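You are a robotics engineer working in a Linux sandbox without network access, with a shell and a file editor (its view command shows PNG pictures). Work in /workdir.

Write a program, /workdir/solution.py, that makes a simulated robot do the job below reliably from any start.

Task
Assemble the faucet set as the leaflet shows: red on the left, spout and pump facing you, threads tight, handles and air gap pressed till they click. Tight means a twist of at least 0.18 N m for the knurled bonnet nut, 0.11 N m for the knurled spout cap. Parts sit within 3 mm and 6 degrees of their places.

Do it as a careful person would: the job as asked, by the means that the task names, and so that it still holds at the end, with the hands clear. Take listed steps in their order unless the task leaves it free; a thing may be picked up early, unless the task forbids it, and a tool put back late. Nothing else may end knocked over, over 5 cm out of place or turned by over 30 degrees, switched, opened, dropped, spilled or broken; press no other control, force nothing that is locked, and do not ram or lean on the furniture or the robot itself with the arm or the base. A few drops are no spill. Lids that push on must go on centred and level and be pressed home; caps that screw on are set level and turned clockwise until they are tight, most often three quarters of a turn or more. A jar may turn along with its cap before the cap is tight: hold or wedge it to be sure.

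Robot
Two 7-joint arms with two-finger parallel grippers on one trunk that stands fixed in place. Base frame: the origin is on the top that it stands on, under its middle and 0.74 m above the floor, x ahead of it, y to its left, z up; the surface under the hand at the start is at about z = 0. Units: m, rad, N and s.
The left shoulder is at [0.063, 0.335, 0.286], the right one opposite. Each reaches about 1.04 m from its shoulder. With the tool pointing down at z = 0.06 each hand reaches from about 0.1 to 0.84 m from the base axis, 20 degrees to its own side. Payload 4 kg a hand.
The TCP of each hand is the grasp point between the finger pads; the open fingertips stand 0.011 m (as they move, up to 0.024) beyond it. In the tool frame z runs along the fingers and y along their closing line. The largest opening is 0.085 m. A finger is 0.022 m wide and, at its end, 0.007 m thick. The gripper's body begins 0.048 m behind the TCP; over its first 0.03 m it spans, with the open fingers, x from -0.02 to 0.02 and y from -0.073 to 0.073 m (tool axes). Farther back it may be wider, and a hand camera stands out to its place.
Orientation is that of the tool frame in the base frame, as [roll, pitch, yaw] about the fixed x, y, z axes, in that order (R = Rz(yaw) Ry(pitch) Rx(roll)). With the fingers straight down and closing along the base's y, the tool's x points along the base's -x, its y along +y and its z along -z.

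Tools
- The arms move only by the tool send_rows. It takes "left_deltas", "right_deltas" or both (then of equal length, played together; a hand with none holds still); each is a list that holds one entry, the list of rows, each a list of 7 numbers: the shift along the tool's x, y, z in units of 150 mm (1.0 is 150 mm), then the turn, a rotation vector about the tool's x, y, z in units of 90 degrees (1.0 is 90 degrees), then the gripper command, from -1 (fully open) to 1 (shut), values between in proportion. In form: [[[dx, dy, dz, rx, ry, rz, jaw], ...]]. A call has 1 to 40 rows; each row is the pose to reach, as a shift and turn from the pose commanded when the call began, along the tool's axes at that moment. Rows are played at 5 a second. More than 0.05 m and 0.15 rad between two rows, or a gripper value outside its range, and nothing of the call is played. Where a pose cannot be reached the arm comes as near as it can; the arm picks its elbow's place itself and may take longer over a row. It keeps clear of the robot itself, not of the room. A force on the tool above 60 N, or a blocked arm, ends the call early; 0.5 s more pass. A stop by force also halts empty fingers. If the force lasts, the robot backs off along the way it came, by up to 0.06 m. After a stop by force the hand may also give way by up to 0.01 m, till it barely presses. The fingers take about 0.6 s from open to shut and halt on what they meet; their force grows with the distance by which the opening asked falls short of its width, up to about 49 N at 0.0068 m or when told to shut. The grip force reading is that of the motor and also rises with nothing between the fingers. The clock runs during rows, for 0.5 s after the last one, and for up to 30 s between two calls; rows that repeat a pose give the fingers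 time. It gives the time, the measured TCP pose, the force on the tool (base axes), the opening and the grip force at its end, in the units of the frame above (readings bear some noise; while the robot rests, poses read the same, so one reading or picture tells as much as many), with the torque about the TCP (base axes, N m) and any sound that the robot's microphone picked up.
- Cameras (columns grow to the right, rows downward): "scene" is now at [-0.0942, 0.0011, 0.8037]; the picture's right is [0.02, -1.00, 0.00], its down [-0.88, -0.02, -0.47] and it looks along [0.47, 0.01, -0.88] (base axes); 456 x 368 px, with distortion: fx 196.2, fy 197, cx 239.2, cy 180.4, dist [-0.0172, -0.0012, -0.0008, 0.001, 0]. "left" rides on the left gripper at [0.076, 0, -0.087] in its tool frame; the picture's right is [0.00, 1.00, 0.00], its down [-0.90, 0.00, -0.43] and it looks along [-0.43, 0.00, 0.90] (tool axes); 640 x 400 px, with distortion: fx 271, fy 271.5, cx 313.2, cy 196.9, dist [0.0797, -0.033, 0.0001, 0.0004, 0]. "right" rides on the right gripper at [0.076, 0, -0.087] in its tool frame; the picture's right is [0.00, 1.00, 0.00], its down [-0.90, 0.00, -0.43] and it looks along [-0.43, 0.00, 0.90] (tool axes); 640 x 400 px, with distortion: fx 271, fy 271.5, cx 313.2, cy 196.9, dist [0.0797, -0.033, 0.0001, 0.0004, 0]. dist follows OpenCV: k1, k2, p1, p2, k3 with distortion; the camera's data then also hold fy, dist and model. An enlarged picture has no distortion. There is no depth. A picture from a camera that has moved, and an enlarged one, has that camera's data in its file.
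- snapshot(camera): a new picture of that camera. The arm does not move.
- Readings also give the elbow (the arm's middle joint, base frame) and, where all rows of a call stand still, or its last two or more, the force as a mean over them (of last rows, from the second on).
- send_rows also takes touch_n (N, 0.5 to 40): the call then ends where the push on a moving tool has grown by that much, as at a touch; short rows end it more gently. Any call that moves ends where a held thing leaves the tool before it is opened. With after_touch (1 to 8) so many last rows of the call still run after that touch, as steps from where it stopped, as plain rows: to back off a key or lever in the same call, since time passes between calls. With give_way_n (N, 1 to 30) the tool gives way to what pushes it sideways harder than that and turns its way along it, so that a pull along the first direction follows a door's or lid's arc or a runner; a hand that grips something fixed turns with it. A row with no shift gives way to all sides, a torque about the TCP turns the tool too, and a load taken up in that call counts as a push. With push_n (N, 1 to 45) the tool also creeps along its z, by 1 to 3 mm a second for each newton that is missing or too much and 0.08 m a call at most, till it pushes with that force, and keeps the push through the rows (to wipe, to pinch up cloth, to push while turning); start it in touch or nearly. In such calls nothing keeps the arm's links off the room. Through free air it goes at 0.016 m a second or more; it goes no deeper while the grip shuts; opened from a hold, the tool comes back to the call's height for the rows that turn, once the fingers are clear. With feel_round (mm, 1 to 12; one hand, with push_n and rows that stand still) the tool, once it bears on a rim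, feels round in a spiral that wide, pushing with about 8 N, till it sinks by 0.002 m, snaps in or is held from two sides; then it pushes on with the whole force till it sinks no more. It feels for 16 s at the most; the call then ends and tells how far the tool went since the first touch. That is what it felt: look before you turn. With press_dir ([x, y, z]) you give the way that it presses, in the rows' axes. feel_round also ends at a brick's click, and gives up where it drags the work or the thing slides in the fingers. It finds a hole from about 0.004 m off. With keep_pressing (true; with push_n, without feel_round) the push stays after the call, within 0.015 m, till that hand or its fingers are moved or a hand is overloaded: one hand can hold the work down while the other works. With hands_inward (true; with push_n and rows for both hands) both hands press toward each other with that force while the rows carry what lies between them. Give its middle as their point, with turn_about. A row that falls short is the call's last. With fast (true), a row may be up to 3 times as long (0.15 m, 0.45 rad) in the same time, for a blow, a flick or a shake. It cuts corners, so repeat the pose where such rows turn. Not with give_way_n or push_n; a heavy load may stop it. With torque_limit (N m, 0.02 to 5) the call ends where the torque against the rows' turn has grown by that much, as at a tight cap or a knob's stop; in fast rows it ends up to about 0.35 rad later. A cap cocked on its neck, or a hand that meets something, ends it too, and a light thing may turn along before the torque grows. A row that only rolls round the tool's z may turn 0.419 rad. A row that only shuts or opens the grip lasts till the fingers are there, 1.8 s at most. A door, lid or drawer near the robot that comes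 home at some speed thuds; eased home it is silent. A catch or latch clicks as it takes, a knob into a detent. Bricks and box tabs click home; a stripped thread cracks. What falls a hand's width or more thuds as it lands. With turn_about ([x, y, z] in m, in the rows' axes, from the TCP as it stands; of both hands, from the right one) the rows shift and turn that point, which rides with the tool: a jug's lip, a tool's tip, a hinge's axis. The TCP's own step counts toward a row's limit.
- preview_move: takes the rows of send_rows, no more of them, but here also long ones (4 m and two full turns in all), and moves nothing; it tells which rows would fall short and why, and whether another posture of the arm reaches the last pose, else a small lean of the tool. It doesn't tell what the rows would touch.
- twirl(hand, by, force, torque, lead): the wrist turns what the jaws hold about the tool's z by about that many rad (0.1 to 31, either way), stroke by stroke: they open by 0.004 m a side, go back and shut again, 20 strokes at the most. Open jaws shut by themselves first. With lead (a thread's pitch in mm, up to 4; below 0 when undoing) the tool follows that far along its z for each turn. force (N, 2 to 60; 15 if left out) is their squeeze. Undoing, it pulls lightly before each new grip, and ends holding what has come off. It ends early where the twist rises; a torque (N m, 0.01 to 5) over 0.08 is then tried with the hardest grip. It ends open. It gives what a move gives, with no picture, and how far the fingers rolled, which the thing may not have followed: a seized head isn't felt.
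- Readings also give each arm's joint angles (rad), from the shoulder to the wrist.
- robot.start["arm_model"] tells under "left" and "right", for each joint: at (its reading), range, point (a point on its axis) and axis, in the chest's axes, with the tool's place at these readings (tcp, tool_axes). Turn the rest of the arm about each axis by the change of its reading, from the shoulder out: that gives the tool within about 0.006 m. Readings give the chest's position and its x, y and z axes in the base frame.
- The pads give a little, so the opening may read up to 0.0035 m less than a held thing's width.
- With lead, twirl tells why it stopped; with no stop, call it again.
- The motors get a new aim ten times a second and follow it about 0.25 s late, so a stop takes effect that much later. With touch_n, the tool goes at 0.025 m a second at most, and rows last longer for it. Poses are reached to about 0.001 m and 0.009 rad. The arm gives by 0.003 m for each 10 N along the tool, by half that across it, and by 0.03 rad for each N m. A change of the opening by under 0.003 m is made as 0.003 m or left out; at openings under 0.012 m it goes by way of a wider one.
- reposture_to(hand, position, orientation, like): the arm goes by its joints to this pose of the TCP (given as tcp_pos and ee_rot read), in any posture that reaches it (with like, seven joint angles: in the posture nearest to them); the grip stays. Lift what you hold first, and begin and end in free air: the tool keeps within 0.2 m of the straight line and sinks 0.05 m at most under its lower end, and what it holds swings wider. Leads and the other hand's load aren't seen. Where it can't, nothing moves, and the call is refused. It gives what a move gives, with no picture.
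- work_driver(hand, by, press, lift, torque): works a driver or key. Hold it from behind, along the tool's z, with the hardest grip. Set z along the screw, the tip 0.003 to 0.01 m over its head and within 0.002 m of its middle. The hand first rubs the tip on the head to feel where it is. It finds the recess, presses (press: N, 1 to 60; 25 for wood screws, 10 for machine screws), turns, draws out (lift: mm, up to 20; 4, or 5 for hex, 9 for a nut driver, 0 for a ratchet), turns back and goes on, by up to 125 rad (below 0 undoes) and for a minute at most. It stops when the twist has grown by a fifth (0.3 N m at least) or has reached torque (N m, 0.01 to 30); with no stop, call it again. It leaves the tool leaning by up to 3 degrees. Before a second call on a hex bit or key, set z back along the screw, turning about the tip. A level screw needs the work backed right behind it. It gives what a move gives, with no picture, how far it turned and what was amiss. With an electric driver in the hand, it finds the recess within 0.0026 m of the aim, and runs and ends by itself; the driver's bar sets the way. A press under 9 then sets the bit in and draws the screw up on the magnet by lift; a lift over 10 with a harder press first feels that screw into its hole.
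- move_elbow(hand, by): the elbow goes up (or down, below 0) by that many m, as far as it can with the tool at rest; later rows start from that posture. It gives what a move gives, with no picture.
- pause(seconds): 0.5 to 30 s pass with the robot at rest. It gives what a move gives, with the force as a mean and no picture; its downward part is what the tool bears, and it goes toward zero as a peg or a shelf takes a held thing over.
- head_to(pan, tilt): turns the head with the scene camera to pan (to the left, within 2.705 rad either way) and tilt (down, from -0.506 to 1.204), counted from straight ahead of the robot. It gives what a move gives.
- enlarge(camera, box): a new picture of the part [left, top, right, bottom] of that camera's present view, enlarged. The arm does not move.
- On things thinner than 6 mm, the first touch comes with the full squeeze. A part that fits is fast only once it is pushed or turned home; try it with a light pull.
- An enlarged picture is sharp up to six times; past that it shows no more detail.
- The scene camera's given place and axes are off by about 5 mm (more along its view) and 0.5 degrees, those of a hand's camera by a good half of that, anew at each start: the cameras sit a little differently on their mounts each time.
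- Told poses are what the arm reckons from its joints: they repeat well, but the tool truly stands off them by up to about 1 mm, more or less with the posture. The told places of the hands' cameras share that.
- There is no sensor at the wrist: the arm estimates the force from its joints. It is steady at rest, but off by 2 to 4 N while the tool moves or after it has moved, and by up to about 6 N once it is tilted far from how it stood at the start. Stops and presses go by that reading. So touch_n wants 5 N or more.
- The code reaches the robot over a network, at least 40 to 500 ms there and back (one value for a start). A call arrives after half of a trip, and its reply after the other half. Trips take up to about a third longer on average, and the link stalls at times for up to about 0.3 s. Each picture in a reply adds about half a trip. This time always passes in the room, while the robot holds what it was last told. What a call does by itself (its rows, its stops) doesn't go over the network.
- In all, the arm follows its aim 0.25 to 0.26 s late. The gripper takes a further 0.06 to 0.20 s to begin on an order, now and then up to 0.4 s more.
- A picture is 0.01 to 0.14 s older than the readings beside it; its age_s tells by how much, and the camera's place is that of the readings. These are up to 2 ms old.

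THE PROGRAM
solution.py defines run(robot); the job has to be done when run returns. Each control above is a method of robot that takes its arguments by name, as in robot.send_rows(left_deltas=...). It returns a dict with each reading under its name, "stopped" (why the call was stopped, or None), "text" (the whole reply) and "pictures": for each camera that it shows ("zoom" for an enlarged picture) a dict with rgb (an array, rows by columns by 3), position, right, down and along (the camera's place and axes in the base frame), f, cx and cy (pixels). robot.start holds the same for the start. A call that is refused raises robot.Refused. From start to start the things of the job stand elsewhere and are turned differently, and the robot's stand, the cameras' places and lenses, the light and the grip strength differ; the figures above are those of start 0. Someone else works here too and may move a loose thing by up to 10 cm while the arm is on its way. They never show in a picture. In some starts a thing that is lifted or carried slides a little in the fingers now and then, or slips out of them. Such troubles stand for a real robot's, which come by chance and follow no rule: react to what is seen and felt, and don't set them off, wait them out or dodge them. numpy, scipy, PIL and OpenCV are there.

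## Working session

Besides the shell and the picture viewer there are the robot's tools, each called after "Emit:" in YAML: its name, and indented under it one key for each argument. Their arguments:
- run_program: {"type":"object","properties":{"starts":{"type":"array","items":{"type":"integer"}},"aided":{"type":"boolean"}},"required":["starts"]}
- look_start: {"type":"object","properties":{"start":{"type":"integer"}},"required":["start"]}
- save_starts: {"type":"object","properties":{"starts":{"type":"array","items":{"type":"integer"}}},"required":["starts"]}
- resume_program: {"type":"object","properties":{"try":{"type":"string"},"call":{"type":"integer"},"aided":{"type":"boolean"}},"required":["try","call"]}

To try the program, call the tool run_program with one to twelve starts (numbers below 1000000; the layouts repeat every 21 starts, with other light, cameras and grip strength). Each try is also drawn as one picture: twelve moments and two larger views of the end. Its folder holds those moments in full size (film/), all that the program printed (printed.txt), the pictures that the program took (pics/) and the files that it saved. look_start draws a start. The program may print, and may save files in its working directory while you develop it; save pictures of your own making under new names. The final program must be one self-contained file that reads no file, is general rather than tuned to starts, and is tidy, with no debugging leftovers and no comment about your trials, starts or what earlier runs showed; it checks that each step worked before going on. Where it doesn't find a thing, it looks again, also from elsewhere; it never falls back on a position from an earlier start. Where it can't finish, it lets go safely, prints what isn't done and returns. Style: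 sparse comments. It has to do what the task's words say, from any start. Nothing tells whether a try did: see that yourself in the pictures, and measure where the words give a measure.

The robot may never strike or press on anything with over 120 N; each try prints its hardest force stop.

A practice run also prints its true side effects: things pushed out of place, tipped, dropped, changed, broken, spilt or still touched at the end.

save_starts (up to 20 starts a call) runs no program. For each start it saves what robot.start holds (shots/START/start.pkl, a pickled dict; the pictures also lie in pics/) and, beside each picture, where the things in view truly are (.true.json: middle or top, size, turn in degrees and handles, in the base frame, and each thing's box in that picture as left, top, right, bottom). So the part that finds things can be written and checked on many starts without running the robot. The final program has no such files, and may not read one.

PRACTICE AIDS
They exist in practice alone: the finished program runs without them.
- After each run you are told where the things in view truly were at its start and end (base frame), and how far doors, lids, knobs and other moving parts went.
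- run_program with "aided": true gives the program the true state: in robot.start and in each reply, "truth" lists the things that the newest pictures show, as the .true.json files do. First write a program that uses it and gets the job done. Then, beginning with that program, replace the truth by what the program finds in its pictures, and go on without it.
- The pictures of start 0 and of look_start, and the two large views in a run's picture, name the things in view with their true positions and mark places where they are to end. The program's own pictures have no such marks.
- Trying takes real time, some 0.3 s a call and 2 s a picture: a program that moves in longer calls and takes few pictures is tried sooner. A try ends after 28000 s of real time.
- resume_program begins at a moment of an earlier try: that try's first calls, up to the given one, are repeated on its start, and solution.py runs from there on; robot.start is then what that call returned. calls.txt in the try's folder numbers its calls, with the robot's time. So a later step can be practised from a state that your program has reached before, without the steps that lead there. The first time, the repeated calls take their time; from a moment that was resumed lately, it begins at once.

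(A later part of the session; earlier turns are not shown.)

```bash
cd /workdir && cat src/50_bench*
```

```text
# ---------------------------------------------------------------- the bench and plans on it

CELL, CORNER, CELLS = 0.002, np.array([-0.2, -1.0]), (600, 1000)
ROOF = 0.064                # the deck's underside
LEVELS = (0, 0.084, 0.104)  # the tops of bench, deck and deck plate
TAKE_RISE, PUT_RISE = 0.14, 0.06
TAKE_GAPS = (0.007, 0.0035)


def cells(points):
    at = np.clip(((points[..., :2] - CORNER) / CELL).astype(int), 0, np.array(CELLS) - 1)
    return at[..., 0], at[..., 1]


def disc(radius):
    return cv2.getStructuringElement(cv2.MORPH_ELLIPSE, (2 * round(radius / CELL) + 1,) * 2)


class Relief:
    """The height of everything on the bench, also widened by several margins."""
    MARGINS = (0, 0.002, 0.004, 0.008, 0.014, 0.024)
    PRICES = (np.inf, 16, 6, 2.5, 0.8, 0.25, 0)

    def __init__(self, ground, points):
        self.ground, self.points = ground, points
        self.layers = self.widened(points)
        self.top = self.layers[0]

    def widened(self, points):
        top = self.ground.copy()
        np.maximum.at(top, cells(points), points[:, 2].astype(np.float32))
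        return [cv2.dilate(top, disc(margin)) for margin in self.MARGINS]

    def floors(self):
        """The layers of what is lower than the deck."""
        return self.widened(self.points[self.points[:, 2] < ROOF - 0.0005])

    def sunk(self, points, margin):
        return (self.layers[self.MARGINS.index(margin)][cells(points)] - points[..., 2]).max(initial=-1)

    def touching(self, points):
        return (self.layers[1][cells(points)] > points[..., 2]).sum()

    def price(self, points, tucked=False):
        """The price of the least margin round the points; tucked ones may be under the deck."""
        at, z = cells(points), points[..., 2] - 0.001
        for i, margin in enumerate(self.MARGINS):
            clear = self.layers[i][at] < z
            if tucked:
                clear |= (self.floors[i][at] < z) & (z < ROOF - 0.003 - margin)
            if not clear.all():
                return self.PRICES[i]
        return 0


@dataclasses.dataclass
class Stance:
    """A tool pose to work at, with the poses and posture to come from."""
    cost: float = np.inf
    tool: np.ndarray = None
    entry: np.ndarray = None
    hover: np.ndarray = None
    posture: np.ndarray = None
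    opening: float = OPEN


@dataclasses.dataclass
class Move:
    """A way to take a part and slide it free; with a width of 0, to push it with shut fingers."""
    cost: float = np.inf
    arm: Arm = None
    width: float = 0.0
    take: Stance = None
    slide: np.ndarray = None
    seats: bool = False


def cheapest(options):
    return min(options, key=lambda option: option.cost, default=Stance())


class Bench:
    def __init__(self, arms):
        self.arms, self.parts, self.pose = arms, catalogue(), None
        self.valve, self.deck, self.jig = valve_shape(), deck_shape(), jig_shape()
        self.misses = []    # arms with tool poses at which something went wrong
        axes = [c + CELL * (np.arange(n) + 0.5) for c, n in zip(CORNER, CELLS)]
        self.grid = np.stack(np.meshgrid(*axes, 0, indexing='ij'), -1)[:, :, 0].astype(np.float32)
        self.bare, self.cluttered = np.zeros((2, *CELLS), bool)
        feet = [np.zeros(3)] + [arm.links.shoulder for arm in arms]
        columns = np.any([np.linalg.norm(self.grid[..., :2] - foot[:2], axis=2) < 0.055 for foot in feet], axis=0)
        self.body = Relief(columns * np.float32(0.36), -EZ[None])

    def place(self, part):
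        return self.pose @ shift(0, *np.array(part.place) * MM) @ turn(EZ, part.facing)

    def seated(self, part, rise=0.0):
        """The part's pose, put straight over its place but turned as it is."""
        return pose(self.place(part)[:3, 3] + EZ * rise) @ turn(EZ, yaw_of(part.pose))

    def things(self, *without):
        fixed = [(shape, self.pose) for shape in (self.valve, self.deck, self.jig) if self.pose is not None]
        return fixed + [(p.shape, p.pose) for p in self.parts if p not in without and p.pose is not None]

    def covers(self, points, margin=0.0):
        """Whether the points are over the bench."""
        return (np.abs(apply(inv(self.pose), points)[..., :2]) < np.array([0.44, 0.64]) - margin).all(-1)

    def under(self, points):
        """Which of the points are under the deck, or nearly."""
        return (np.abs(apply(inv(self.pose), points)) < (0.066, 0.226, ROOF)).all(-1)

    def levels(self, point):
        """The heights on which a part at this point may lie."""
        x, y = np.abs(apply(inv(self.pose), point)[:2])
        return LEVELS[:1 + (x < 0.063 and y < 0.223) + (x < 0.031 and y < 0.133)]

    def level(self, part):
        return min(self.levels(part.middle), key=lambda level: abs(level - part.points()[:, 2].min()))

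    def locate(self, part, T):
        if not part.order:
            x = inv(T)[:3, :3] @ (EX if abs(T[2, 2]) > 0.95 else np.cross(EZ, T[:3, 2]))
            T = T @ turn(EZ, np.arctan2(x[1], x[0]))
        part.pose, footprint = T, np.zeros(CELLS, np.uint8)
        footprint[cells(part.points())] = 1
        self.cluttered &= cv2.dilate(footprint, disc(0.012)) == 0

    def amid_clutter(self, points):
        """Whether the points lie on an unknown thing that is much bigger than they are."""
        labels, at = ndimage.label(self.cluttered)[0], cells(points)
        counts = np.bincount(labels[at], minlength=2)
        label = counts[1:].argmax() + 1
        return counts[label] > 0.5 * len(points) and (labels == label).sum() > 4 * len(set(zip(*at)))

    def note(self, view):
        """Marks where the view shows bare bench, and where something that is no known thing."""
        at, _, inside = view.pixels(self.grid)
        known = np.minimum(view.robot, view.depths(self.things()))
        k = 2 * int(0.004 * view.f / view.eye[2, 3]) + 1
        inside &= (cv2.erode(known, np.ones((k, k), np.uint8))[at] > 8) & self.covers(self.grid)
        wood = view.colours[WOOD][at] > 0.4
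        steep = np.linalg.norm(self.grid[..., :2] - view.eye[:2, 3], axis=2) < 0.5 * view.eye[2, 3]
        self.cluttered[inside] = (~wood & (steep | ~self.bare))[inside]
        self.bare[inside] = ~self.cluttered[inside]

    def clutter(self):
        """Heights for unknown things: those that hide the far edge are tall, and a wide one is the leaning leaflet."""
        if self.pose is None:
            return np.zeros(CELLS, np.float32)
        mask = cv2.morphologyEx(self.cluttered.astype(np.uint8), cv2.MORPH_OPEN, disc(0.006))
        mask = ndimage.binary_fill_holes(mask).astype(np.uint8)
        _, labels, stats, _ = cv2.connectedComponentsWithStats(mask)
        wide = (stats[labels, cv2.CC_STAT_WIDTH] * CELL > 0.25) & (mask > 0)
        run = np.zeros(CELLS, np.float32)
        for i in np.flatnonzero(wide.any(1)):
            run[i] = wide[i] * (CELL + ndimage.maximum_filter1d(run[i - 1], 2 * (i % 2) + 1))
        tall = np.isin(labels, labels[(mask > 0) & ~self.covers(self.grid + EX * 0.02)])
        return np.select([wide, tall], [np.minimum(0.02 + 2.3 * run, 0.29), 0.29], mask * 0.08).astype(np.float32)

    def relief(self, without=None, columns=True):
        points = [apply(T, shape.skin[:, :3]) for shape, T in self.things(without)]
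        return Relief(np.maximum(self.body.top * columns, self.clutter()), np.vstack(points + [-EZ]))

    def room(self, relief, height):
        """How good each cell is to work at: far from all that is higher than height, and in easy reach."""
        taken = (relief.top > height) | ~self.covers(self.grid, 0.03)
        room = np.minimum(cv2.distanceTransform((~taken).astype(np.uint8), cv2.DIST_L2, 5) * CELL, 0.13)
        reach = np.array([np.linalg.norm(self.grid[..., :2] - arm.links.shoulder[:2], axis=2) for arm in self.arms])
        return room - 0.3 * np.maximum(np.abs(reach - 0.47) - 0.14, 0).min(0) - 0.02 * reach.max(0)

    def entry(self, T, opening):
        """The pose from which the last of the way to T runs along the fingers, and whether it leads under the deck."""
        fingers = finger_shape(opening).hull(0.01)
        if T[2, 3] > ROOF + 0.02 or not self.under(apply(T, fingers)).any():
            return T @ shift(z=-0.035), False
        ways = [T @ shift(z=-depth) for depth in (0.035, 0.055, 0.075, 0.1)]
        return next((way for way in ways if not self.under(apply(way, fingers)).any()), ways[-1]), True

    def stance(self, arm, relief, T, width, rise, gaps=(0.0035,)):
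        """What it costs the arm to come down from rise above T and work there."""
        if T[2, 2] > 0.05:
            return Stance()
        options, (entry, tucked) = [], self.entry(T, min(width + 2 * gaps[0], OPEN) if width else 0)
        for room in gaps:
            hand = hand_points(opening := min(width + 2 * room, OPEN) if width else 0)
            price = relief.price(apply(T, hand), tucked)
            if price < np.inf:
                price = max(price, relief.price(apply((T + entry) / 2, hand), tucked), relief.price(apply(entry, hand)))
            options.append((price + 300 * (gaps[0] - room), opening))
        price, opening = min(options)
        q, strain = arm.links.inverse(T) if price < np.inf else (None, 0)
        if q is None:
            return Stance()
        forearm = np.linspace(*arm.links.forward(q)[1][1:], 8)[:, None] + circle(1, 1) * 0.035 - EZ * 0.05
        if relief.sunk(forearm, 0.024) > 0:
            return Stance()
        price += 0.6 * (np.pi - lean_of(T)) ** 2 + 20 * max(np.linalg.norm(T[:3, 3] - arm.links.shoulder) - 0.68, 0)
        price += 4 * sum(other is arm and near(T, miss, 0.03, 0.45) for other, miss in self.misses)
        inward = unit((arm.links.shoulder - T[:3, 3]) * [1, 1, 0])
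        for nearer in (0, 0.04):
            hover = at_height(pose(inward * nearer) @ entry, T[2, 3] + rise)
            above, more = arm.links.inverse(hover, q, 1.0)
            if above is not None and np.abs(above - q).max() < 1.0:
                return Stance(price + (strain + more) / 2 + 50 * nearer, T, entry, hover, above, opening)
        return Stance()

    def slides(self, part, relief):
        """The shifts, shortest first, after which the part can be lifted clear of the deck."""
        points, under = part.points(0.005), self.under
        if not under(points).any() or points[:, 2].min() > 0.015:
            return [np.zeros(3)]
        found = []
        for way in circle(1, 0.39):
            steps = np.outer(np.arange(0.01, 0.16, 0.005), way)
            paths = points + steps[:, None] + EZ * 0.004
            blocked = under(paths).any(1)
            if not blocked[-1]:
                count = np.argmin(blocked) + 2
                path = paths[:count][~under(paths[:count])]
                inward = np.diff(under(paths[:count]).sum(1)).max(initial=0) > 3
                if not inward and relief.sunk(path, 0.002) < 0:
                    found.append(steps[:count][-1])
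        return sorted(found, key=np.linalg.norm)

    def take(self, arm, relief, part, T, grip, slides=(np.zeros(3),)):
        best = cheapest(self.stance(arm, relief, T @ S @ grip.tool, grip.width, TAKE_RISE, TAKE_GAPS) for S in part.twins)
        for slide in slides if best.cost < np.inf else ():
            if relief.price(apply(pose(slide) @ best.tool, hand_points(grip.width))) < np.inf:
                return Move(grip.cost + best.cost, arm, grip.width, best, slide)
        return Move()

    def seatings(self, part, relief):
        """The poses in which the part may go on, each with the price of turning it afterwards."""
        place = self.place(part)
        found = [(0, place @ S) for S in part.twins]
        jutting = part.shape.hull()[np.linalg.norm(part.shape.hull()[:, :2], axis=1) > 0.03]
        for way in (1, -1) if part.order == 1 else ():
            yaws = itertools.takewhile(lambda yaw: relief.sunk(apply(place @ turn(EZ, yaw), jutting), 0.008) < 0,
                                       way * np.arange(15, 166, 15) * DEG)
            found += [(2 + abs(yaw), place @ turn(EZ, yaw)) for yaw in list(yaws)[1::2]]
        return found + [(price + 1, shift(z=part.sinks * MM) @ T) for price, T in found if part.sinks]

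    def layings(self, part, relief, held=None):
        """Poses in which the part may be let go on the bench, each with the price of going on from it."""
        found, merit = [], self.room(relief, 0)
        seaters = self.puts(part, relief, [grip for grip in part.grips if grip.seats], self.seatings(part, relief),
                            part.entry * MM + PUT_RISE)
        ways = [part.resting(rest) for rest in part.rests] + ([] if held is None else [downward() @ held])
        for _ in range(4):
            spot = self.grid[np.unravel_index(merit.argmax(), CELLS)].astype(float)
            merit[np.linalg.norm(self.grid - spot, axis=2) < 0.15] = -1
            for (i, T), yaw in itertools.product(enumerate(ways), np.arange(0, 2 * np.pi, np.pi / 4)):
                goal = part.shape.standing(pose(spot) @ turn(EZ, yaw) @ T)
                price = relief.price(apply(goal, part.shape.hull(0.008)) + EZ * 0.003)
                if price < 1:
                    onward = self.best_move(part, goal, relief, seaters).cost if i < len(part.rests) else np.inf
                    price += min(onward, 20 + 3 * lean_of(T) + 10 * (i == len(part.rests)))
                    twins = part.twins[::1 if part.order else 2] if 0.3 < lean_of(T) < 2.8 else [pose()]
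                    found += [(price + 800 * rise, shift(z=rise) @ goal @ S) for S in twins
                              for rise in ([0] if held is None else [0, 0.004, 0.012, 0.03])]
        return found

    def put(self, arm, relief, tool, width, goals, rise):
        best = Stance()
        for price, goal in sorted(goals, key=lambda option: option[0]):
            if price < best.cost:
                stance = self.stance(arm, relief, goal @ tool, width, rise)
                best = cheapest([best, dataclasses.replace(stance, cost=stance.cost + price)])
        return best

    def puts(self, part, relief, grips, goals, rise):
        """The arms and grips that get the part to one of the goals, the cheapest first."""
        found = [(self.put(arm, relief, grip.tool, grip.width, goals, rise).cost, arm, grip)
                 for arm, grip in itertools.product(self.arms, grips)]
        return sorted((option for option in found if option[0] < np.inf), key=lambda option: option[0] + option[2].cost)

    def best_move(self, part, T, relief, puts, slides=(np.zeros(3),)):
        best = Move()
        for price, arm, grip in puts:
            if price + grip.cost < best.cost:
                move = self.take(arm, relief, part, T, grip, slides)
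                best = cheapest([best, dataclasses.replace(move, cost=move.cost + price)])
        return best

    def pushers(self, part, way, aside):
        """Poses of the shut hand behind the part, or in one of its holes, for a push that way."""
        points, middle = part.points(0.004), part.middle * [1, 1, 0] + aside * np.cross(EZ, way)
        ahead = ((points - middle) @ way)[np.abs((points - middle) @ np.cross(EZ, way)) < (0.008 if aside else 0.014)]
        if not len(ahead):
            return
        behind = ahead.min()
        leans = [pose()] + [turn(axis, lean * DEG) for axis in circle(1, 1) for lean in (15, 30, 45)]
        for side, lean in itertools.product(range(4), leans):
            T = lean @ downward(np.arctan2(way[1], way[0]) + side * np.pi / 2) @ shift(z=-tip_reach(0))
            T = shift(z=-apply(T, hand_points(0))[:, 2].min()) @ T
            for back, up in itertools.product((0.017, 0.026), (0.003, 0.007)):
                yield pose(middle + way * (behind - back) + EZ * up) @ T, back - 0.011
            for hook in part.hooks if lean_of(lean) == 0 and lean_of(part.pose) < 0.1 else ():
                yield pose(apply(part.pose, hook) * [1, 1, 0] + EZ * 0.014) @ T, 0

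    def nudges(self, part, relief, aside):
        """Pushes with shut fingers, so far aside of its middle, priced by the room that they leave the part."""
        everything, room, points = self.relief(), self.room(relief, 0.03), part.points(0.004) + EZ * 0.002

        def gain(step):
            return room[cells(points + step)].mean() - room[cells(points)].mean()

        for way in circle(1, 0.39):
            steps = list(itertools.takewhile(lambda step: relief.touching(points + step) <= relief.touching(points),
                                             np.outer(np.arange(0.015, 0.24, 0.01), way)))
            push, drag = (max(some, key=gain, default=0 * way) for some in (steps[:7], steps))
            for (T, run_up), arm in itertools.product(self.pushers(part, way, aside) if gain(drag) > 0.004 else (), self.arms):
                take = self.stance(arm, everything if run_up else relief, T, 0, TAKE_RISE)
                for step in np.outer((1, 0.75, 0.5), push if run_up else drag) if take.cost < np.inf else ():
                    stroke = step + way * run_up
                    price = relief.price(apply(T, hand_points(0)) + np.linspace(0 * way, stroke, 10)[:, None])
                    if price < np.inf and gain(step) > 0.003 and arm.links.inverse(pose(stroke) @ T)[0] is not None:
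                        yield Move(take.cost + price - 150 * gain(step), arm, 0, take, stroke)

    def plan(self, part, seat=True):
        """The best way to take the part to its place or, failing that, to a better one on the bench."""
        relief = self.relief(part)
        slides = self.slides(part, relief)
        grips = [grip for grip in part.grips
                 if any(self.take(arm, relief, part, part.pose, grip, slides).cost < np.inf for arm in self.arms)]
        puts = self.puts(part, relief, [grip for grip in grips if grip.seats and seat], self.seatings(part, relief),
                         part.entry * MM + PUT_RISE)
        best = dataclasses.replace(self.best_move(part, part.pose, relief, puts, slides), seats=True)
        if grips and best.cost > 12:
            puts = self.puts(part, relief, grips, self.layings(part, relief), PUT_RISE)
            move = self.best_move(part, part.pose, relief, puts, slides)
            best = move if move.cost + 6 < best.cost else best
        if best.cost < np.inf and best.take.cost < 15:
            return best
        pushes = (cheapest(self.nudges(part, relief, aside * MM)) for aside in (0, 12, -12, 24, -24))
        return next((move for move in pushes if move.cost < np.inf), best)

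    def neighbour(self, part):
        """The loose part that lies nearest to this one, if it is near enough to be in the way."""
        tree = cKDTree(part.points(0.006))
        gaps = {p: tree.query(p.points(0.006))[0].min() for p in self.parts
                if p is not part and p.pose is not None and not p.fitted}
        return min((p for p in gaps if gaps[p] < 0.07), key=gaps.get, default=None)

    def follow(self, move, part, before):
        """The move, adapted to where the part is now seen; None if it no longer suits."""
        tool = move.take.tool
        T = min((part.pose @ S @ inv(before) @ tool for S in part.twins), key=lambda T: gap(T, tool)[1])
        take = self.stance(move.arm, self.relief(part), T, move.width, TAKE_RISE, TAKE_GAPS)
        if near(T, tool, 0.02, 0.3) and take.cost < move.take.cost + (20 if near(T, tool, 0.003, 0.1) else 4):
            return dataclasses.replace(move, take=take)
        return None
```

```bash
cd /workdir && cat src/25_parts* && cat src/40_arm*
```

```text
# ---------------------------------------------------------------- parts

@dataclasses.dataclass
class Hold:
    """Where the pads may take a part: they close along the frame's y, with their tips between z = 0 and height."""
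    frame: np.ndarray
    width: float
    height: float
    most_tilt: float = 180
    cost: float = 0.0
    seats: bool = True

    def grips(self):
        for tilt in np.arange(-self.most_tilt, self.most_tilt + 1, 15) * DEG:
            side, down = abs(np.sin(tilt)), abs(np.cos(tilt))
            beyond = 4 * side if down > 0.4 else min(8.0, self.width / 2 - 1)
            z = 11 * side + beyond * down if down > 0.4 or self.height >= 22 else self.height / 2
            z = z if np.cos(tilt) > -0.1 else self.height - z
            for flip in (0, np.pi):
                tool = shift(z=z * MM) @ downward(flip, tilt) @ shift(z=beyond * MM - tip_reach(self.width * MM))
                yield Grip(self.frame @ tool, self.width * MM, self.cost + 1.5 * tilt ** 2, self.seats)


@dataclasses.dataclass
class Grip:
    tool: np.ndarray
    width: float
    cost: float
    seats: bool


@dataclasses.dataclass(eq=False)
class Part:
    name: str
    shape: Shape
    place: tuple            # y and z of its foot on the deck
    entry: float            # how far above its place it begins to go on
    holds: list
    rests: list             # the tips and spins with which it can lie
    usual: int = 1          # how many of those are to be expected unless it has fallen
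    order: int = 0          # of its symmetry; 0 if it is round
    facing: float = 0.0
    torque: float = 0.0
    clicks: bool = False
    sinks: float = 0.0      # from how far above its place it slides home by itself
    stands_off: float = 0.0  # how far above its place it stays until it is turned or pressed home
    stands: list = dataclasses.field(default_factory=list)  # its poses in a holder
    hooks: list = dataclasses.field(default_factory=list)   # holes that a fingertip can drag it by
    pose: np.ndarray = None
    fitted: bool = False
    handled: bool = False   # it may no longer lie as it was put out
    last: np.ndarray = None  # where it was before it went missing
    refuted: list = dataclasses.field(default_factory=list)  # places where it was wrongly thought to be

    def lose(self, refute=False):
        if self.pose is not None:
            self.refuted += [self.pose[:3, 3]] * refute
            self.pose, self.last, self.handled = None, self.middle, True

    def points(self, cell=0.003):
        return apply(self.pose, self.shape.hull(cell))

    @property
    def middle(self):
        return self.points().mean(0)

    @property
    def plain(self):
        """Whether it is round and all chrome, and so easily taken for another such part."""
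        return not self.order and (self.shape.skin[:, 9] == CHROME).all()

    @property
    def twins(self):
        count = self.order or 24
        return [turn(EZ, 2 * np.pi * i / count) for i in range(count)]

    def resting(self, rest):
        """Its pose when it lies so, with its middle over the origin."""
        R = turn(EX, rest[0] * DEG) @ turn(EZ, rest[1] * DEG)
        return self.shape.standing(pose(-apply(R, self.shape.hull(0.001).mean(0))) @ R)

    def settled(self, T, height):
        """The rest that the part comes to from T."""
        ups = [(turn(EX, tip * DEG) @ turn(EZ, spin * DEG) @ S)[2, :3] for tip, spin in self.rests for S in self.twins]
        up = T[:3, :3] @ max(ups, key=lambda up: up @ T[2, :3])
        tip = turn(unit(np.cross(up, EZ)), np.arccos(min(up[2], 1)))
        return self.shape.standing(about(apply(T, self.shape.hull().mean(0)), tip) @ T, height)

    def yaws(self, T):
        """The turns about the vertical that make the part at T look different."""
        level = abs(T[2, 2]) > 0.98
        if level and not self.order:
            return [0.0]
        span = 2 * np.pi / (self.order if level else 1)
        radius = np.linalg.norm(apply(T, self.shape.hull())[:, :2].std(0))
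        return np.linspace(0, span, int(span * radius / 0.003) + 1, endpoint=False)

    def grips(self):
        found = [grip for hold in self.holds for grip in hold.grips()]
        return [grip for grip in found if (self.order or grip.tool[1, 1] < 0.5) and self.clears(grip)]

    def clears(self, grip):
        """Whether the hand touches the part with its pads alone."""
        x, y, z = apply(inv(grip.tool), self.shape.hull(0.0015)).T / MM
        out = np.abs(y) - grip.width / 2 / MM
        fingers = [(np.abs(x) < half + 1) & (out > 1) & (out < thick + 5) & (z > low) & (z < high + 1.5)
                   for half, thick, low, high in finger_blocks(grip.width)]
        return not np.any(fingers) and z[np.abs(x) < 26].min() > -42 and z.min() > -70


def hold(z, width, height, x=0.0, yaw=0.0, **options):
    return Hold(shift(x * MM, 0, z * MM) @ turn(EZ, yaw * DEG), width, height, **options)


def sideways(frame, width):
    """Holds on a tube along the frame's x, for a part that lies on its side."""
    return [Hold(frame @ turn(EX, a) @ shift(z=-0.004), width, 8, 30, 1, False) for a in (np.pi / 2, -np.pi / 2)]


def endwise(length):
    """A hold on both ends of a part that lies on its side."""
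    return Hold(shift(z=length / 2 * MM) @ turn(EX, np.pi / 2) @ shift(z=-0.004), length, 0, 0, 2, False)


def catalogue():
    """The parts in the leaflet's order."""
    tumbles = [(0, 0), (180, 0), (90, 0)]
    sides = [('hot', RED, 100), ('cold', BLUE, -100)]
    nut = nut_shape()
    parts = [Part(f'{name} cartridge', cartridge_shape(colour), (y, 93.7), 25.3,
                  [hold(31.5, 14, 10, most_tilt=30), hold(45, 9, 19, most_tilt=90, cost=0.5),
                   hold(0, 20, 22, most_tilt=135, seats=False), endwise(63.6)],
                  [(0, 0), (82, 0), (105, 0)]) for name, colour, y in sides]
    parts.append(Part('deck plate', plate_shape(), (0, 84), 95,
                      [hold(3, 56, 17, x, most_tilt=30, cost=c) for x, c in ((42, 0), (62, 0.6))]
                      + [hold(3, 56, 14, x, cost=c, seats=False) for x, c in ((0, 0), (50, 0.5), (100, 2))],
                      [(0, 0)], order=2, facing=np.pi / 2, sinks=12, hooks=[(-0.1, 0, 0), (0.1, 0, 0)]))
    parts += [Part(f'{name} bonnet nut', nut, (y, 111), 46.3, [hold(3, 40.5, 12), endwise(18)], tumbles,
                   torque=0.27, stands_off=4.5) for name, _, y in sides]
    parts.append(Part('spout', spout_shape(), (0, 104), 75,
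                      [hold(49, 38, 22, yaw=90, most_tilt=60), hold(29, 18, 20, 55, most_tilt=30, cost=5),
                       *sideways(shift(0.055, 0, 0.0424) @ turn(EY, -0.33), 18)],
                      [(90, -3), (-90, 3), (-16, 90)], usual=0, order=1, facing=np.pi,
                      stands=[shift(z=0.012) @ turn(EY, 3 * DEG)]))
    parts.append(Part('spout cap', spout_cap_shape(), (0, 169), 10, [hold(2, 36.5, 14), endwise(24)], tumbles,
                      torque=0.18, stands_off=5))
    parts += [Part(f'{name} handle', handle_shape(colour), (y, 105), 52.3,
                   [hold(8, 49, 18, yaw=45), hold(49, 58, 18, most_tilt=45, cost=1.5), endwise(67.6),
                    *[hold(2, 49, 24, yaw=yaw, cost=2, seats=False) for yaw in (0, 22, 45, 68)],
                    *[Hold(pointing((17, 0, 58.5), EX) @ turn(EZ, yaw * DEG), 10.5, 12, 60, 4, False)
                      for yaw in (0, 45, 90, 135)]],
                   [(0, 0), (180, 0), (90, 45)], order=4, clicks=True, stands_off=3) for name, colour, y in sides]
    parts.append(Part('air gap cap', gap_cap_shape(), (-178, 106), 13, [hold(3, 35, 12), endwise(17.8)], tumbles,
                      clicks=True, stands_off=3))
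    parts.append(Part('pump collar', collar_shape(), (178, 66), 18,
                      [hold(21, 40, 12), hold(2, 25, 12, cost=1, seats=False), endwise(36)], tumbles + [(69, 0)], sinks=6))
    parts.append(Part('air gap cover', cover_shape(), (-178, 88), 36, [hold(20, 43, 23), endwise(46)], tumbles,
                      clicks=True, stands_off=3))
    crosswise = [hold(z, width, 22, yaw=90 + spin, most_tilt=90, cost=cost, seats=width > 20) for spin in (-7.5, 7.5)
                 for z, width, cost in ((71, 26, 0), (65, 26, 0.3), (50, 14, 1))]
    parts.append(Part('soap pump', pump_shape(), (178, 27), 75,
                      [*[hold(84, 26, 24, yaw=yaw, most_tilt=30, cost=abs(yaw) / 100) for yaw in (0, 30, -30)],
                       hold(95, 7, 9, 38, most_tilt=30, cost=5), *crosswise, *sideways(shift(0.032, 0, 0.101), 7)],
                      [(90, -7.5), (-90, 7.5)], usual=2, order=1, facing=np.pi, sinks=13, stands=[shift(z=0.003)]))
    return parts

# ---------------------------------------------------------------- arms

OPEN = 0.085


def spin(axis, angles):
    return Rotation.from_rotvec(np.multiply.outer(angles, axis)).as_matrix()


def zyz(R):
    """Both sets of z-y-z angles of each rotation."""
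    a = np.stack([np.arctan2(R[:, 1, 2], R[:, 0, 2]), np.arccos(np.clip(R[:, 2, 2], -1, 1)),
                  np.arctan2(R[:, 2, 1], -R[:, 2, 0])], -1)
    return a, wrap(a * [1, -1, 1] + [np.pi, 0, np.pi])


class Linkage:
    """The arm as a ball joint, a hinge and a ball joint."""
    SWIVELS = np.linspace(-1.2, 1.2, 13) + 0.01

    def __init__(self, model, chest):
        T, points, axes = pose(), [], []
        for point, axis, at in zip(model['point'], model['axis'], model['at']):
            points.append(apply(T, point))
            axes.append(T[:3, :3] @ axis)
            T = T @ about(point, turn(axis, -at))
        self.signs = np.sign(np.sum(axes, 1))
        self.shoulder = np.array([*points[0][:2], points[1][2]]) + chest
        self.lengths = np.diff([points[1][2], points[3][2], points[5][2], apply(T, model['tcp'])[2]])
        self.flange = T[:3, :3] @ np.transpose(model['tool_axes'])
        self.low, self.high = np.transpose(model['range'])

    def forward(self, q):
        """The tool's pose, and the places of shoulder, elbow and wrist."""
        R, points = np.eye(3), [self.shoulder]
        for i, angle in enumerate(q * self.signs):
            R = R @ turn(EY if i % 2 else EZ, angle)[:3, :3]
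            if i % 2:
                points.append(points[-1] + R[:, 2] * self.lengths[i // 2])
        return pose(points[3], R @ self.flange), np.array(points[:3])

    def inverse(self, T, near=None, pull=0.1):
        """The easiest posture for a pose and its strain, or None."""
        upper, fore, hand = self.lengths
        reach = T[:3, 3] - hand * T[:3, 2] - self.shoulder
        d = np.linalg.norm(reach)
        bend = np.arccos(np.clip((d * d - upper ** 2 - fore ** 2) / (2 * upper * fore), -1, 1))
        if not 0.3 < bend < self.high[3] - 0.06:
            return None, np.inf
        u = reach / d
        up = unit(EZ - u[2] * u)
        along = (d * d + upper ** 2 - fore ** 2) / (2 * d)
        out = np.outer(np.cos(self.SWIVELS), up) + np.outer(np.sin(self.SWIVELS), np.cross(u, up))
        z = (along * u + np.sqrt(upper ** 2 - along ** 2) * out) / upper
        y = np.cross(out, u)
        arm = np.stack([np.cross(y, z), y, z], -1)
        wrist = zyz((arm @ turn(EY, bend)[:3, :3]).transpose(0, 2, 1) @ T[:3, :3] @ self.flange.T)[0]
        q = np.vstack([np.column_stack([s, np.full(len(s), bend), wrist]) for s in zyz(arm)]) * self.signs
        room = np.minimum(q - self.low, self.high - q)
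        strain = 4 * (np.maximum(0.5 - room, 0) ** 2).sum(1) + np.tile(self.SWIVELS ** 2, 2)
        strain += 0.1 * q[:, 2] ** 2 + 4 * np.maximum(0.5 - q[:, 5], 0) ** 2
        forearm = self.shoulder + np.linspace(upper * z, np.tile(reach, (len(z), 1)), 5)
        for column, clear in (((0, 0), 0.125), (self.shoulder[:2] * [1, -1], 0.17)):
            strain += 300 * np.tile(np.maximum(clear - np.linalg.norm(forearm[..., :2] - column, axis=2).min(0), 0), 2)
        strain[np.delete(room, 3, 1).min(1) < 0.08] = np.inf
        best = np.argmin(strain if near is None else strain + pull * ((q - near) ** 2).sum(1))
        return (q[best], strain[best]) if np.isfinite(strain[best]) else (None, np.inf)


class Arm:
    def __init__(self, cell, name):
        start = cell.robot.start
        self.cell, self.name, self.side = cell, name, 1 if name == 'left' else -1
        self.links = Linkage(start['arm_model'][name], np.array(start['chest position']))
        self.aim, self.opening = self.pose, OPEN
        self.camera = inv(self.pose) @ eye_of(start['pictures'][name])
        self.load = None        # the part in the fingers
        self.held = pose()      # its pose in the tool's frame
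        self.shown = None       # that pose as the camera last showed it

    def read(self, key):
        return np.array(self.cell.reading[f'{self.name}_{key}'])

    @property
    def pose(self):
        return pose(self.read('tcp_pos'), Rotation.from_euler('xyz', self.read('ee_rot')).as_matrix())

    @property
    def joints(self):
        return self.read('joint angles')

    @property
    def width(self):
        return float(self.read('grip_width'))

    @property
    def force(self):
        return self.read('wrist_force')

    @property
    def limbs(self):
        """Its column, upper arm and forearm as shapes at their poses."""
        joints = np.vstack([self.links.shoulder * [1, 1, 0], self.links.forward(self.joints)[1]])
        return [(limb_shape(round(np.linalg.norm(b - a) / MM)), pointing(a / MM, b - a))
                for a, b in zip(joints, joints[1:])]

    def call(self, name, aim=None, **arguments):
        """Makes a call that moves the arm; tells whether it ran to its end."""
        reply = self.cell.call(name, **arguments)
        short = reply['stopped'] or 'out of reach' in reply['text']
        self.aim = self.pose if short or aim is None else aim
        if self.load and ('left the tool' in reply['text'] or self.width < 0.003):
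            raise Lost('it slipped out of the fingers')
        return not short

    def rows(self, poses):
        """The poses as rows, with rotation vectors that run on smoothly past half a turn."""
        jaw, rows, last = float(np.clip(1 - 2 * self.opening / OPEN, -1, 1)), [], np.zeros(3)
        for D in [inv(self.aim) @ T for T in poses]:
            r = rotvec(D)
            last = min(r, r - 2 * np.pi * unit(r), key=lambda r: np.linalg.norm(r - last))
            rows.append([*map(float, D[:3, 3] / 0.15), *map(float, last / (np.pi / 2)), jaw])
        return {self.name + '_deltas': [rows]}

    def reaches(self, poses):
        poses = poses[::-1][::len(poses) // 40 + 1][::-1]
        return 'every row is in reach' in self.cell.call('preview_move', **self.rows(poses))['text']

    def play(self, poses, **options):
        for i in range(0, len(poses), 40):
            some = poses[i:i + 40]
            if not self.call('send_rows', None if 'push_n' in options else some[-1], **self.rows(some), **options):
                return False
        return True

    def line(self, *goals, step=0.04, swing=0.14, **options):
        poses, here = [], self.aim
        for goal in goals:
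            far, angle = gap(here, goal)
            count = max(1, int(np.ceil(max(far / step, angle / swing))))
            poses += [blend(here, goal, (i + 1) / count) for i in range(count)]
            here = goal
        return self.play(poses, **options)

    def go(self, *goals, **options):
        if not self.line(*goals, **options):
            raise Trouble('the hand could not get there')

    def feel(self, *goals, step=0.004, force=9):
        """Moves slowly through the goals; tells whether it got there without a touch."""
        return self.line(*goals, step=step, swing=0.03, touch_n=force)

    def push(self, force, rows=10, **options):
        self.play([self.aim] * rows, push_n=force, press_dir=(-self.aim[2, :3]).tolist(), **options)

    def jaws(self, opening):
        self.opening = opening
        self.play([self.aim])
        return self.width

    def jump(self, T, q):
        return self.call('reposture_to', T, hand=self.name, position=T[:3, 3].tolist(), like=q.tolist(),
                         orientation=Rotation.from_matrix(T[:3, :3]).as_euler('xyz').tolist())


class Cell:
    """The robot with its latest readings and its cameras."""

    def __init__(self, robot):
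        self.robot, self.reading, self.clicked = robot, dict(robot.start), False
        self.arms = [Arm(self, 'left'), Arm(self, 'right')]
        self.lenses = robot.start['pictures']
        self.wood = {name: bench_tone(picture) for name, picture in self.lenses.items()}
        self.mounts = {name: pose() for name in self.lenses}

    def call(self, name, **arguments):
        try:
            reply = getattr(self.robot, name)(**arguments)
        except self.robot.Refused as refusal:
            reply = {'stopped': 'refused', 'text': str(refusal)}
        self.reading.update(reply)
        self.clicked |= 'snap' in reply['text']
        return reply

    def photograph(self, camera, eye, points):
        """An enlarged picture of the points, as far as the camera at eye has them in its field."""
        lens = self.lenses[camera]
        size = np.array(lens['rgb'].shape[1::-1])
        p = apply(inv(eye @ self.mounts[camera]), points)
        uv = np.clip((lens['cx'], lens['cy']) + lens['f'] * p[:, :2] / np.maximum(p[:, 2:], 0.02), 0, size)
        half = size / 2 * np.clip(((np.ptp(uv, axis=0) + 12) / size).max(), 0.2, 1)
        middle = np.clip((uv.min(0) + uv.max(0)) / 2, half, size - half)
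        box = np.round([*(middle - half), *(middle + half)]).astype(int).tolist()
        picture = self.call('enlarge', camera=camera, box=box)['pictures']['zoom']
        return View(picture, eye_of(picture) @ self.mounts[camera], self.wood[camera])
```

```bash
cd /workdir && cat tmp/job.sh tmp/lg.sh; cat dev/trace.py; tmp/job.sh 019_start91 'soap pump' 70 220
```

```text
#!/bin/bash
# job.sh run 'job name' lines [width] : compact log from the first start of that job
awk -v j="===== $2 real" 'index($0,j)==1{f=1} f' runs/$1/log.txt | sed -E 's/ t[0-9]+ / /; s/; the commanded pose.*//; s/ +/ /g; s/\[ /[/g' | grep -vE "${5:-sight_place|confirm True}" | cut -c1-${4:-165} | head -$3
#!/bin/bash
# lg.sh run from to : compact log lines between call numbers
awk -v a=$2 -v b=$3 '{n=($1==">"||$1=="!!!!!")?$2:$1; if(n~/^[0-9]+$/)c=n+0; if(c>=a&&c<=b)print}' runs/$1/log.txt | sed -E 's/ t[0-9]+ / /; s/send_rows play //; s/; the commanded pose.*//; s/ +/ /g; s/\[ /[/g' | grep -vE "${4:-XXXX}" | cut -c1-${5:-150}
import time, pickle, sys, traceback
np.set_printoptions(precision=1, suppress=True, linewidth=200)
LOG = open('log.txt', 'w'); T0 = time.time()
def say(*a): print(*a, file=LOG, flush=True)
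def extra(d):
    return ' | '.join(l[:170] for l in d['text'].split('\n') if not l.startswith(('time_s', 'left_', 'right_', 'chest', 'head pan', 'left joints', 'right joints', 'stops so far')))
_call = Cell.call
def call(s, name, **kw):
    s.n = getattr(s, 'n', 0) + 1
    d = _call(s, name, **kw); e = extra(d)
    e = e.replace('the force on the tool changed by as much as was asked', 'touch').replace("; the commanded pose now lies on the row's line, as far along as the tool got", '')
    if name == 'enlarge': s.last = d['pictures']['zoom']
    elif e and e != 'every row is in reach' and name not in ('snapshot', 'head_to') or name == 'reposture_to': say('    >', s.n, name, sys._getframe(4).f_code.co_name, sys._getframe(5).f_code.co_name, e[:330])
    return d
Cell.call = call
def truth_of(w, part, T=None, th=None):
    T = part.pose if T is None else T
    l = [t for t in th or w.cell.reading.get('truth') or [] if t['name'] == TN.get(part.name, part.name)]
    if not l or T is None: return None, ''
    c = apply(T, true_mid(part))
    t = min(l, key=lambda t: np.linalg.norm(c - t['centre']))
    return t, 'err%s lean %.0f/%s' % ((c - t['centre']) / MM, lean_of(T) / DEG, t['tilt'])
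_look = Worker.look
def look(w, arm, points, *ignored):
    v = _look(w, arm, points, *ignored); c = w.cell
    why = sys._getframe(1 + (sys._getframe(1).f_code.co_name == '<listcomp>')).f_code.co_name
    n = 'v%04d_%s' % (c.n, why); p = dict(c.last)
    cv2.imwrite(n + '.jpg', p.pop('rgb')[:, :, ::-1], [cv2.IMWRITE_JPEG_QUALITY, 97, cv2.IMWRITE_JPEG_SAMPLING_FACTOR, cv2.IMWRITE_JPEG_SAMPLING_FACTOR_444])
    p.update(cam=arm.name, tool=arm.pose, width=arm.width, truth=c.reading.get('truth'), deck=w.bench.pose, eye=v.eye, wood=c.wood[arm.name], joints=[a.joints for a in w.arms],
             parts={q.name: (q.pose, q.fitted) for q in w.bench.parts}, job=getattr(w, 'job', None), load=arm.load and arm.load.name, held=arm.held, shown=arm.shown, clutter=np.packbits([w.bench.bare, w.bench.cluttered]) if why in ('spot', 'scans', 'confirm') else None, ignored=[q.name for q in ignored])
    pickle.dump(p, open(n + '.pk', 'wb'))
    return v
Worker.look = look
def traced(cls, name, after=None):
    f = getattr(cls, name)
    def g(w, *a, **k):
        M.clear(); r = f(w, *a, **k); say(w.cell.n, 't%.0f' % w.cell.reading['time_s'], name, after(w, r, *a) if after else ''); return r
    setattr(cls, name, g)
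def tilt(T): return np.arccos(-T[2, 2]) / DEG
_match = match; M = []; _agree = agreement; A = [0]
def match(*a, **k): M.append(_match(*a, **k)); return M[-1]
def agreement(*a): A[0] = _agree(*a); return A[0]
def lk(): return 'like ' + ' / '.join('%.2f %.2f %.2f w%.1f #%d' % (m.edge, m.colour, m.share, m.weight, m.trial) for m in M[:1] + M[1:][-2:])
def true_at(w, part):
    t = truth_of(w, part, w.bench.place(part))[0]
    return t and 'TRUE %s yaw %s tilt %s z %s' % ((np.array(t['centre']) - w.F) / MM, t['yaw'], t['tilt'], t['foot_top_z'])
traced(Worker, 'find_deck', lambda w, r: ((w.bench.pose[:3, 3] - w.F) / MM, round(yaw_of(w.bench.pose) / DEG, 2), round(A[0], 2)))
traced(Worker, 'find_mount', lambda w, r, a: '%s %s %s %.2f' % (a.name, w.cell.mounts[a.name][:3, 3] / MM, rotvec(w.cell.mounts[a.name]) / DEG * 10, A[0]))
_sd = Worker.sight_deck
def sight_deck(w, a):
    for d in _sd(w, a): say('deck', a.name, (np.array(d[:2]) - w.F[:2]) / MM, '%.2f %.2f' % (d[2] / DEG, A[0])); yield d
Worker.sight_deck = sight_deck
traced(Worker, 'survey', lambda w, r: ' | '.join('%s %s' % (p.name, truth_of(w, p, None, w.cell.robot.start.get('truth'))[1][3:] if p.pose is not None else 'MISSING') for p in w.bench.parts))
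traced(Worker, 'confirm', lambda w, r, a, p: '%s %s %s' % (r, lk(), truth_of(w, p)[1]))
traced(Worker, 'seek', lambda w, r, p, *a: '%s %s %s' % (p.name, p.pose[:3, 3] / MM, truth_of(w, p)[1]))
traced(Worker, 'sight_place', lambda w, r, a, p, *x: 'shift %s %.2f' % (((r @ w.bench.place(p))[:3, 3] - w.bench.place(p)[:3, 3] + (w.bench.pose[:3, 3] - w.F) * w.F.any()) / MM, A[0]))
traced(Fitter, 'approach', lambda w, m, p, seat: ('' if seat else 'ASIDE ' + p.name) + '%s w%.0f open %.0f tilt %.0f cost %.1f %.1f seats %s at %s slide %s' % (m.arm.name, m.width / MM, m.take.opening / MM, tilt(m.take.tool), m.cost, m.take.cost, m.seats, m.take.tool[:3, 3] / MM, m.slide / MM))
traced(Fitter, 'lay_down')
traced(Fitter, 'peck', lambda w, r, a: r)
traced(Fitter, 'screw', lambda w, r, *a: r)
traced(Fitter, 'review')
traced(Fitter, 'reach_in', lambda w, r, a, T: 'miss %s' % ((a.pose - T)[:3, 3] / MM))
traced(Fitter, 'sink', lambda w, r, a, p, g: '%s tilt %.0f off %s F %s %s' % (r, tilt(a.pose), (p.pose - g)[:3, 3] / MM, a.read('wrist_force'), true_at(w, p)))
_insp = Fitter.inspect
def inspect(w, a, p, *x):
    M.clear(); r = None
    try: r = _insp(w, a, p, *x); return r
    finally:
        if M: off = inv(w.bench.place(p)) @ M[-1].pose; say(w.cell.n, 'inspect', r, lk(), 'off', off[:3, 3] / MM, 'lean %.1f yaw %.1f' % (lean_of(off) / DEG, yaw_of(off) / DEG), true_at(w, p))
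Fitter.inspect = inspect
_sl = Worker.sight_load
def sight_load(w, a):
    h = a.held; M.clear()
    try: _sl(w, a)
    finally:
        D = a.held @ inv(h); c = apply(h, a.load.shape.hull().mean(0))
        say(w.cell.n, 'load w%.1f moved %s %s ' % (a.width / MM, (apply(D, c) - c) / MM, rotvec(D) / DEG), lk(), truth_of(w, a.load)[1])
Worker.sight_load = sight_load
_acall = Arm.call
def acall(a, name, aim=None, **k):
    before = a.pose
    try: return _acall(a, name, aim, **k)
    finally:
        if name == 'twirl' or 'push_n' in k or ('touch_n' in k and sys._getframe(4).f_code.co_name in ('sink', 'press')):
            say('   ', 'twirl' if name == 'twirl' else 'push' if 'push_n' in k else 'feel', 'went', (a.pose - before)[:3, 3] / MM, 'tip %.1f' % ((a.pose[2, 3] - tip_reach(max(a.width, 0))) / MM),
                'foot %.1f' % ((a.pose @ a.held)[2, 3] / MM) if a.load else '', 'F', a.read('wrist_force'), a.read('wrist_torque') * 100)
Arm.call = acall
_inst = Fitter.install
def install(w, part):
    w.job = part.name; say('=====', part.name, 'real %.0f' % (time.time() - T0))
    try: _inst(w, part)
    except Trouble as e: say('!!!!!', w.cell.n, part.name, e); raise
Fitter.install = install
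def begin(robot):
    w = Fitter(robot); w.F = np.zeros(3)
    if robot.start.get('truth'): w.F = true_parts([], robot.start['truth'])[:3, 3]
    return w

_persist = Fitter.persist
def persist(w, name, step, *a):
    def guarded(*a):
        try: return step(*a)
        except Trouble: raise
        except Exception: say(traceback.format_exc()); print('BUG', traceback.format_exc()[-200:]); raise Trouble('bug')
    return _persist(w, name, guarded, *a)
Fitter.persist = persist
===== soap pump real 1653
583 approach left w7 open 21 tilt 38 cost 7.2 1.2 seats False at [494.2 427.1 30. ] slide [0. 0. 0.]
585 reach_in miss [-0.5 -0.5 -0.1]
589 load w8.0 moved [-0.3 -1.2 0.2] [0.1 -0.4 0.3] like 0.88 0.97 0.89 w7.9 #0 err[-0.6 -0.6 0. ] lean 90/90
 > 591 preview_move carry lay_down left hand would fall short: row 32 (row 32: the arm would meet the other arm; short by 0.015 m and 2.094 rad; another posture of the arm reaches the last pose)
 > 592 preview_move carry lay_down left hand would fall short: row 27, 28, 29, 32, 33 (row 27: joint 6 at its end (1 is at the shoulder); short by 0.027 m and 0.192 rad; another posture of the arm reaches 
 > 593 preview_move carry lay_down left hand would fall short: row 33 (row 33: the arm would meet the other arm; short by 0.04 m and 3.002 rad; another posture of the arm reaches the last pose)
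 > 594 preview_move carry lay_down left hand would fall short: row 11, 12, 13, 14, 20, 21, 22, 23, 24, 25, 26, 27, 31 (row 11: joint 6 at its end (1 is at the shoulder); short by 0.006 m and 0.035 rad; ano
 > 595 preview_move carry lay_down left hand would fall short: row 6 (row 6: joint 6 at its end (1 is at the shoulder); short by 0.046 m and 0.0 rad; no clear posture reaches the last pose from here; it do
 > 601 reposture_to jump travel 
602 load w8.0 moved [0.5 -0. 1.5] [-0.1 -0.8 0.8] like 0.91 0.97 0.88 w7.7 #1 err[-1.5 1.2 -0.7] lean 90/90
 > 603 send_rows play line stopped in row 23 (left hand): touch
605 lay_down 
613 approach left w26 open 40 tilt 15 cost 6.0 0.9 seats True at [71.5 -152. 28.6] slide [0. 0. 0.]
615 reach_in miss [-0.5 -0.6 -0.5]
619 load w25.6 moved [-0.1 -0.2 0.1] [0. 0.3 -0. ] like 0.92 0.99 0.75 w7.2 #0 err[-0.4 0.1 0. ] lean 90/90
623 load w25.6 moved [-0.4 -0.3 -0.2] [0.2 0.6 -0.3] like 0.96 0.68 0.75 w7.9 #1 err[-0.8 0.6 0.5] lean 1/0
627 load w25.6 moved [0. 0. -0.] [0. 0. 0.] like 0.96 0.70 0.75 w7.5 #0 err[-0.2 0.6 0.7] lean 0/1
 feel went [0.2 -1.5 -65. ] tip 97.4 foot 40.9 F [0.7 -0.5 3. ] [62. -19. -24.]
 > 630 send_rows play line stopped in row 5 (left hand): touch
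 feel went [0.1 0.1 -2.5] tip 94.9 foot 38.5 F [0.2 -0.7 3.4] [35. -12. -24.]
632 load w25.6 moved [0. 0. -0.] [0. 0. 0.] like 0.70 0.76 0.47 w3.5 #0 err[-0.9 0.6 0.6] lean 0/1
632 sink True tilt 76 off [0.6 -0.2 -1.2] F [0.5 -0.3 2. ] TRUE [-30. 177. 93.] yaw -90.0 tilt 1 z [0.038, 0.148]
635 inspect True like 0.51 0.25 0.60 w0.8 #0 off [-0. 0.1 -0.9] lean 0.4 yaw 0.1 TRUE [168. 166. 18.] yaw 153.0 tilt 82 z [-0.006, 0.042]
639 inspect True like 0.95 0.99 0.78 w8.5 #0 off [0.7 -0.3 -2.2] lean 0.6 yaw -0.3 TRUE [-82. -0. 151.] yaw -90.0 tilt 1 z [0.101, 0.201]
647 inspect False like 0.25 0.97 1.00 w-1.4 #0 / 0.28 0.97 1.00 w-1.1 #0 off [0.1 -1.3 0.2] lean 0.2 yaw 1.3 TRUE [161. 170. 16.] yaw -140.0 tilt 90 z [-0.001, 0.033]
653 inspect True like 0.98 1.00 0.57 w8.1 #0 off [0.3 0.2 -1.8] lean 0.6 yaw -0.3 TRUE [-82. -0. 151.] yaw -90.0 tilt 1 z [0.101, 0.201]
661 inspect False like 0.39 0.96 1.00 w0.0 #7 / 0.24 0.98 1.00 w-1.4 #0 off [-0.5 -0.8 0.1] lean 0.1 yaw 0.7 TRUE [161. 170. 16.] yaw -140.0 tilt 90 z [-0.001, 0.033]
667 inspect True like 0.98 1.00 0.78 w8.8 #0 off [0.6 -0.3 -2. ] lean 0.5 yaw -0.3 TRUE [-82. -0. 151.] yaw -90.0 tilt 1 z [0.101, 0.201]
675 inspect False like 0.25 0.97 1.00 w-1.3 #0 / 0.29 0.97 1.00 w-1.1 #0 off [0.5 -0.9 0.1] lean 0.2 yaw 0.6 TRUE [161. 170. 16.] yaw -140.0 tilt 90 z [-0.001, 0.033]
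681 inspect True like 0.98 1.00 0.57 w7.9 #0 off [0.3 -0. -1.7] lean 0.6 yaw -0.3 TRUE [-82. -0. 151.] yaw -90.0 tilt 1 z [0.101, 0.201]
689 inspect False like 0.30 0.97 1.00 w-1.0 #0 / 0.26 0.97 1.00 w-1.3 #0 off [0.3 -1.3 0.1] lean 0.2 yaw 0.6 TRUE [161. 170. 16.] yaw -140.0 tilt 90 z [-0.001, 0.033]
695 inspect True like 0.97 1.00 0.78 w8.7 #0 off [0.6 -0.2 -2. ] lean 0.5 yaw -0.3 TRUE [-82. -0. 151.] yaw -90.0 tilt 1 z [0.101, 0.201]
703 inspect False like 0.24 0.98 1.00 w-1.4 #0 / 0.29 0.97 1.00 w-1.2 #0 off [0.4 -0.8 0.2] lean 0.2 yaw 1.1 TRUE [161. 170. 16.] yaw -140.0 tilt 90 z [-0.001, 0.033]
709 inspect True like 0.95 1.00 0.57 w7.9 #0 off [0.5 -0.2 -1.7] lean 0.6 yaw -0.4 TRUE [-82. -0. 151.] yaw -90.0 tilt 1 z [0.101, 0.201]
717 inspect False like 0.29 0.97 1.00 w-1.1 #0 / 0.37 1.00 0.88 w-0.2 #7 off [-0.4 -2. -0.2] lean 0.4 yaw -39.5 TRUE [161. 170. 16.] yaw -140.0 tilt 90 z [-0.001, 0.033]
723 inspect True like 0.97 0.99 0.78 w8.9 #0 off [0.5 -0.1 -2. ] lean 0.5 yaw -0.3 TRUE [-82. -0. 151.] yaw -90.0 tilt 1 z [0.101, 0.201]
731 inspect False like 0.25 0.97 1.00 w-1.4 #0 / 0.29 0.97 1.00 w-1.1 #0 off [-0. -1.4 0.2] lean 0.2 yaw 1.5 TRUE [161. 170. 16.] yaw -140.0 tilt 90 z [-0.001, 0.033]
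737 inspect True like 0.96 1.00 0.57 w7.9 #0 off [0.5 -0.1 -1.6] lean 0.6 yaw -0.4 TRUE [-82. -0. 151.] yaw -90.0 tilt 1 z [0.101, 0.201]
745 inspect False like 0.30 0.97 1.00 w-1.0 #0 / 0.23 0.98 1.00 w-1.4 #0 off [-0.5 -0.7 -0.1] lean 0.1 yaw 1.2 TRUE [161. 170. 16.] yaw -140.0 tilt 90 z [-0.001, 0.033]
751 inspect True like 0.98 0.99 0.78 w9.0 #0 off [0.6 -0.1 -2. ] lean 0.6 yaw -0.3 TRUE [-82. -0. 151.] yaw -90.0 tilt 1 z [0.101, 0.201]
759 inspect False like 0.24 0.98 1.00 w-1.3 #0 / 0.27 0.97 1.00 w-1.2 #0 off [0.4 -1.1 0.2] lean 0.2 yaw 0.8 TRUE [161. 170. 16.] yaw -140.0 tilt 90 z [-0.001, 0.033]
```

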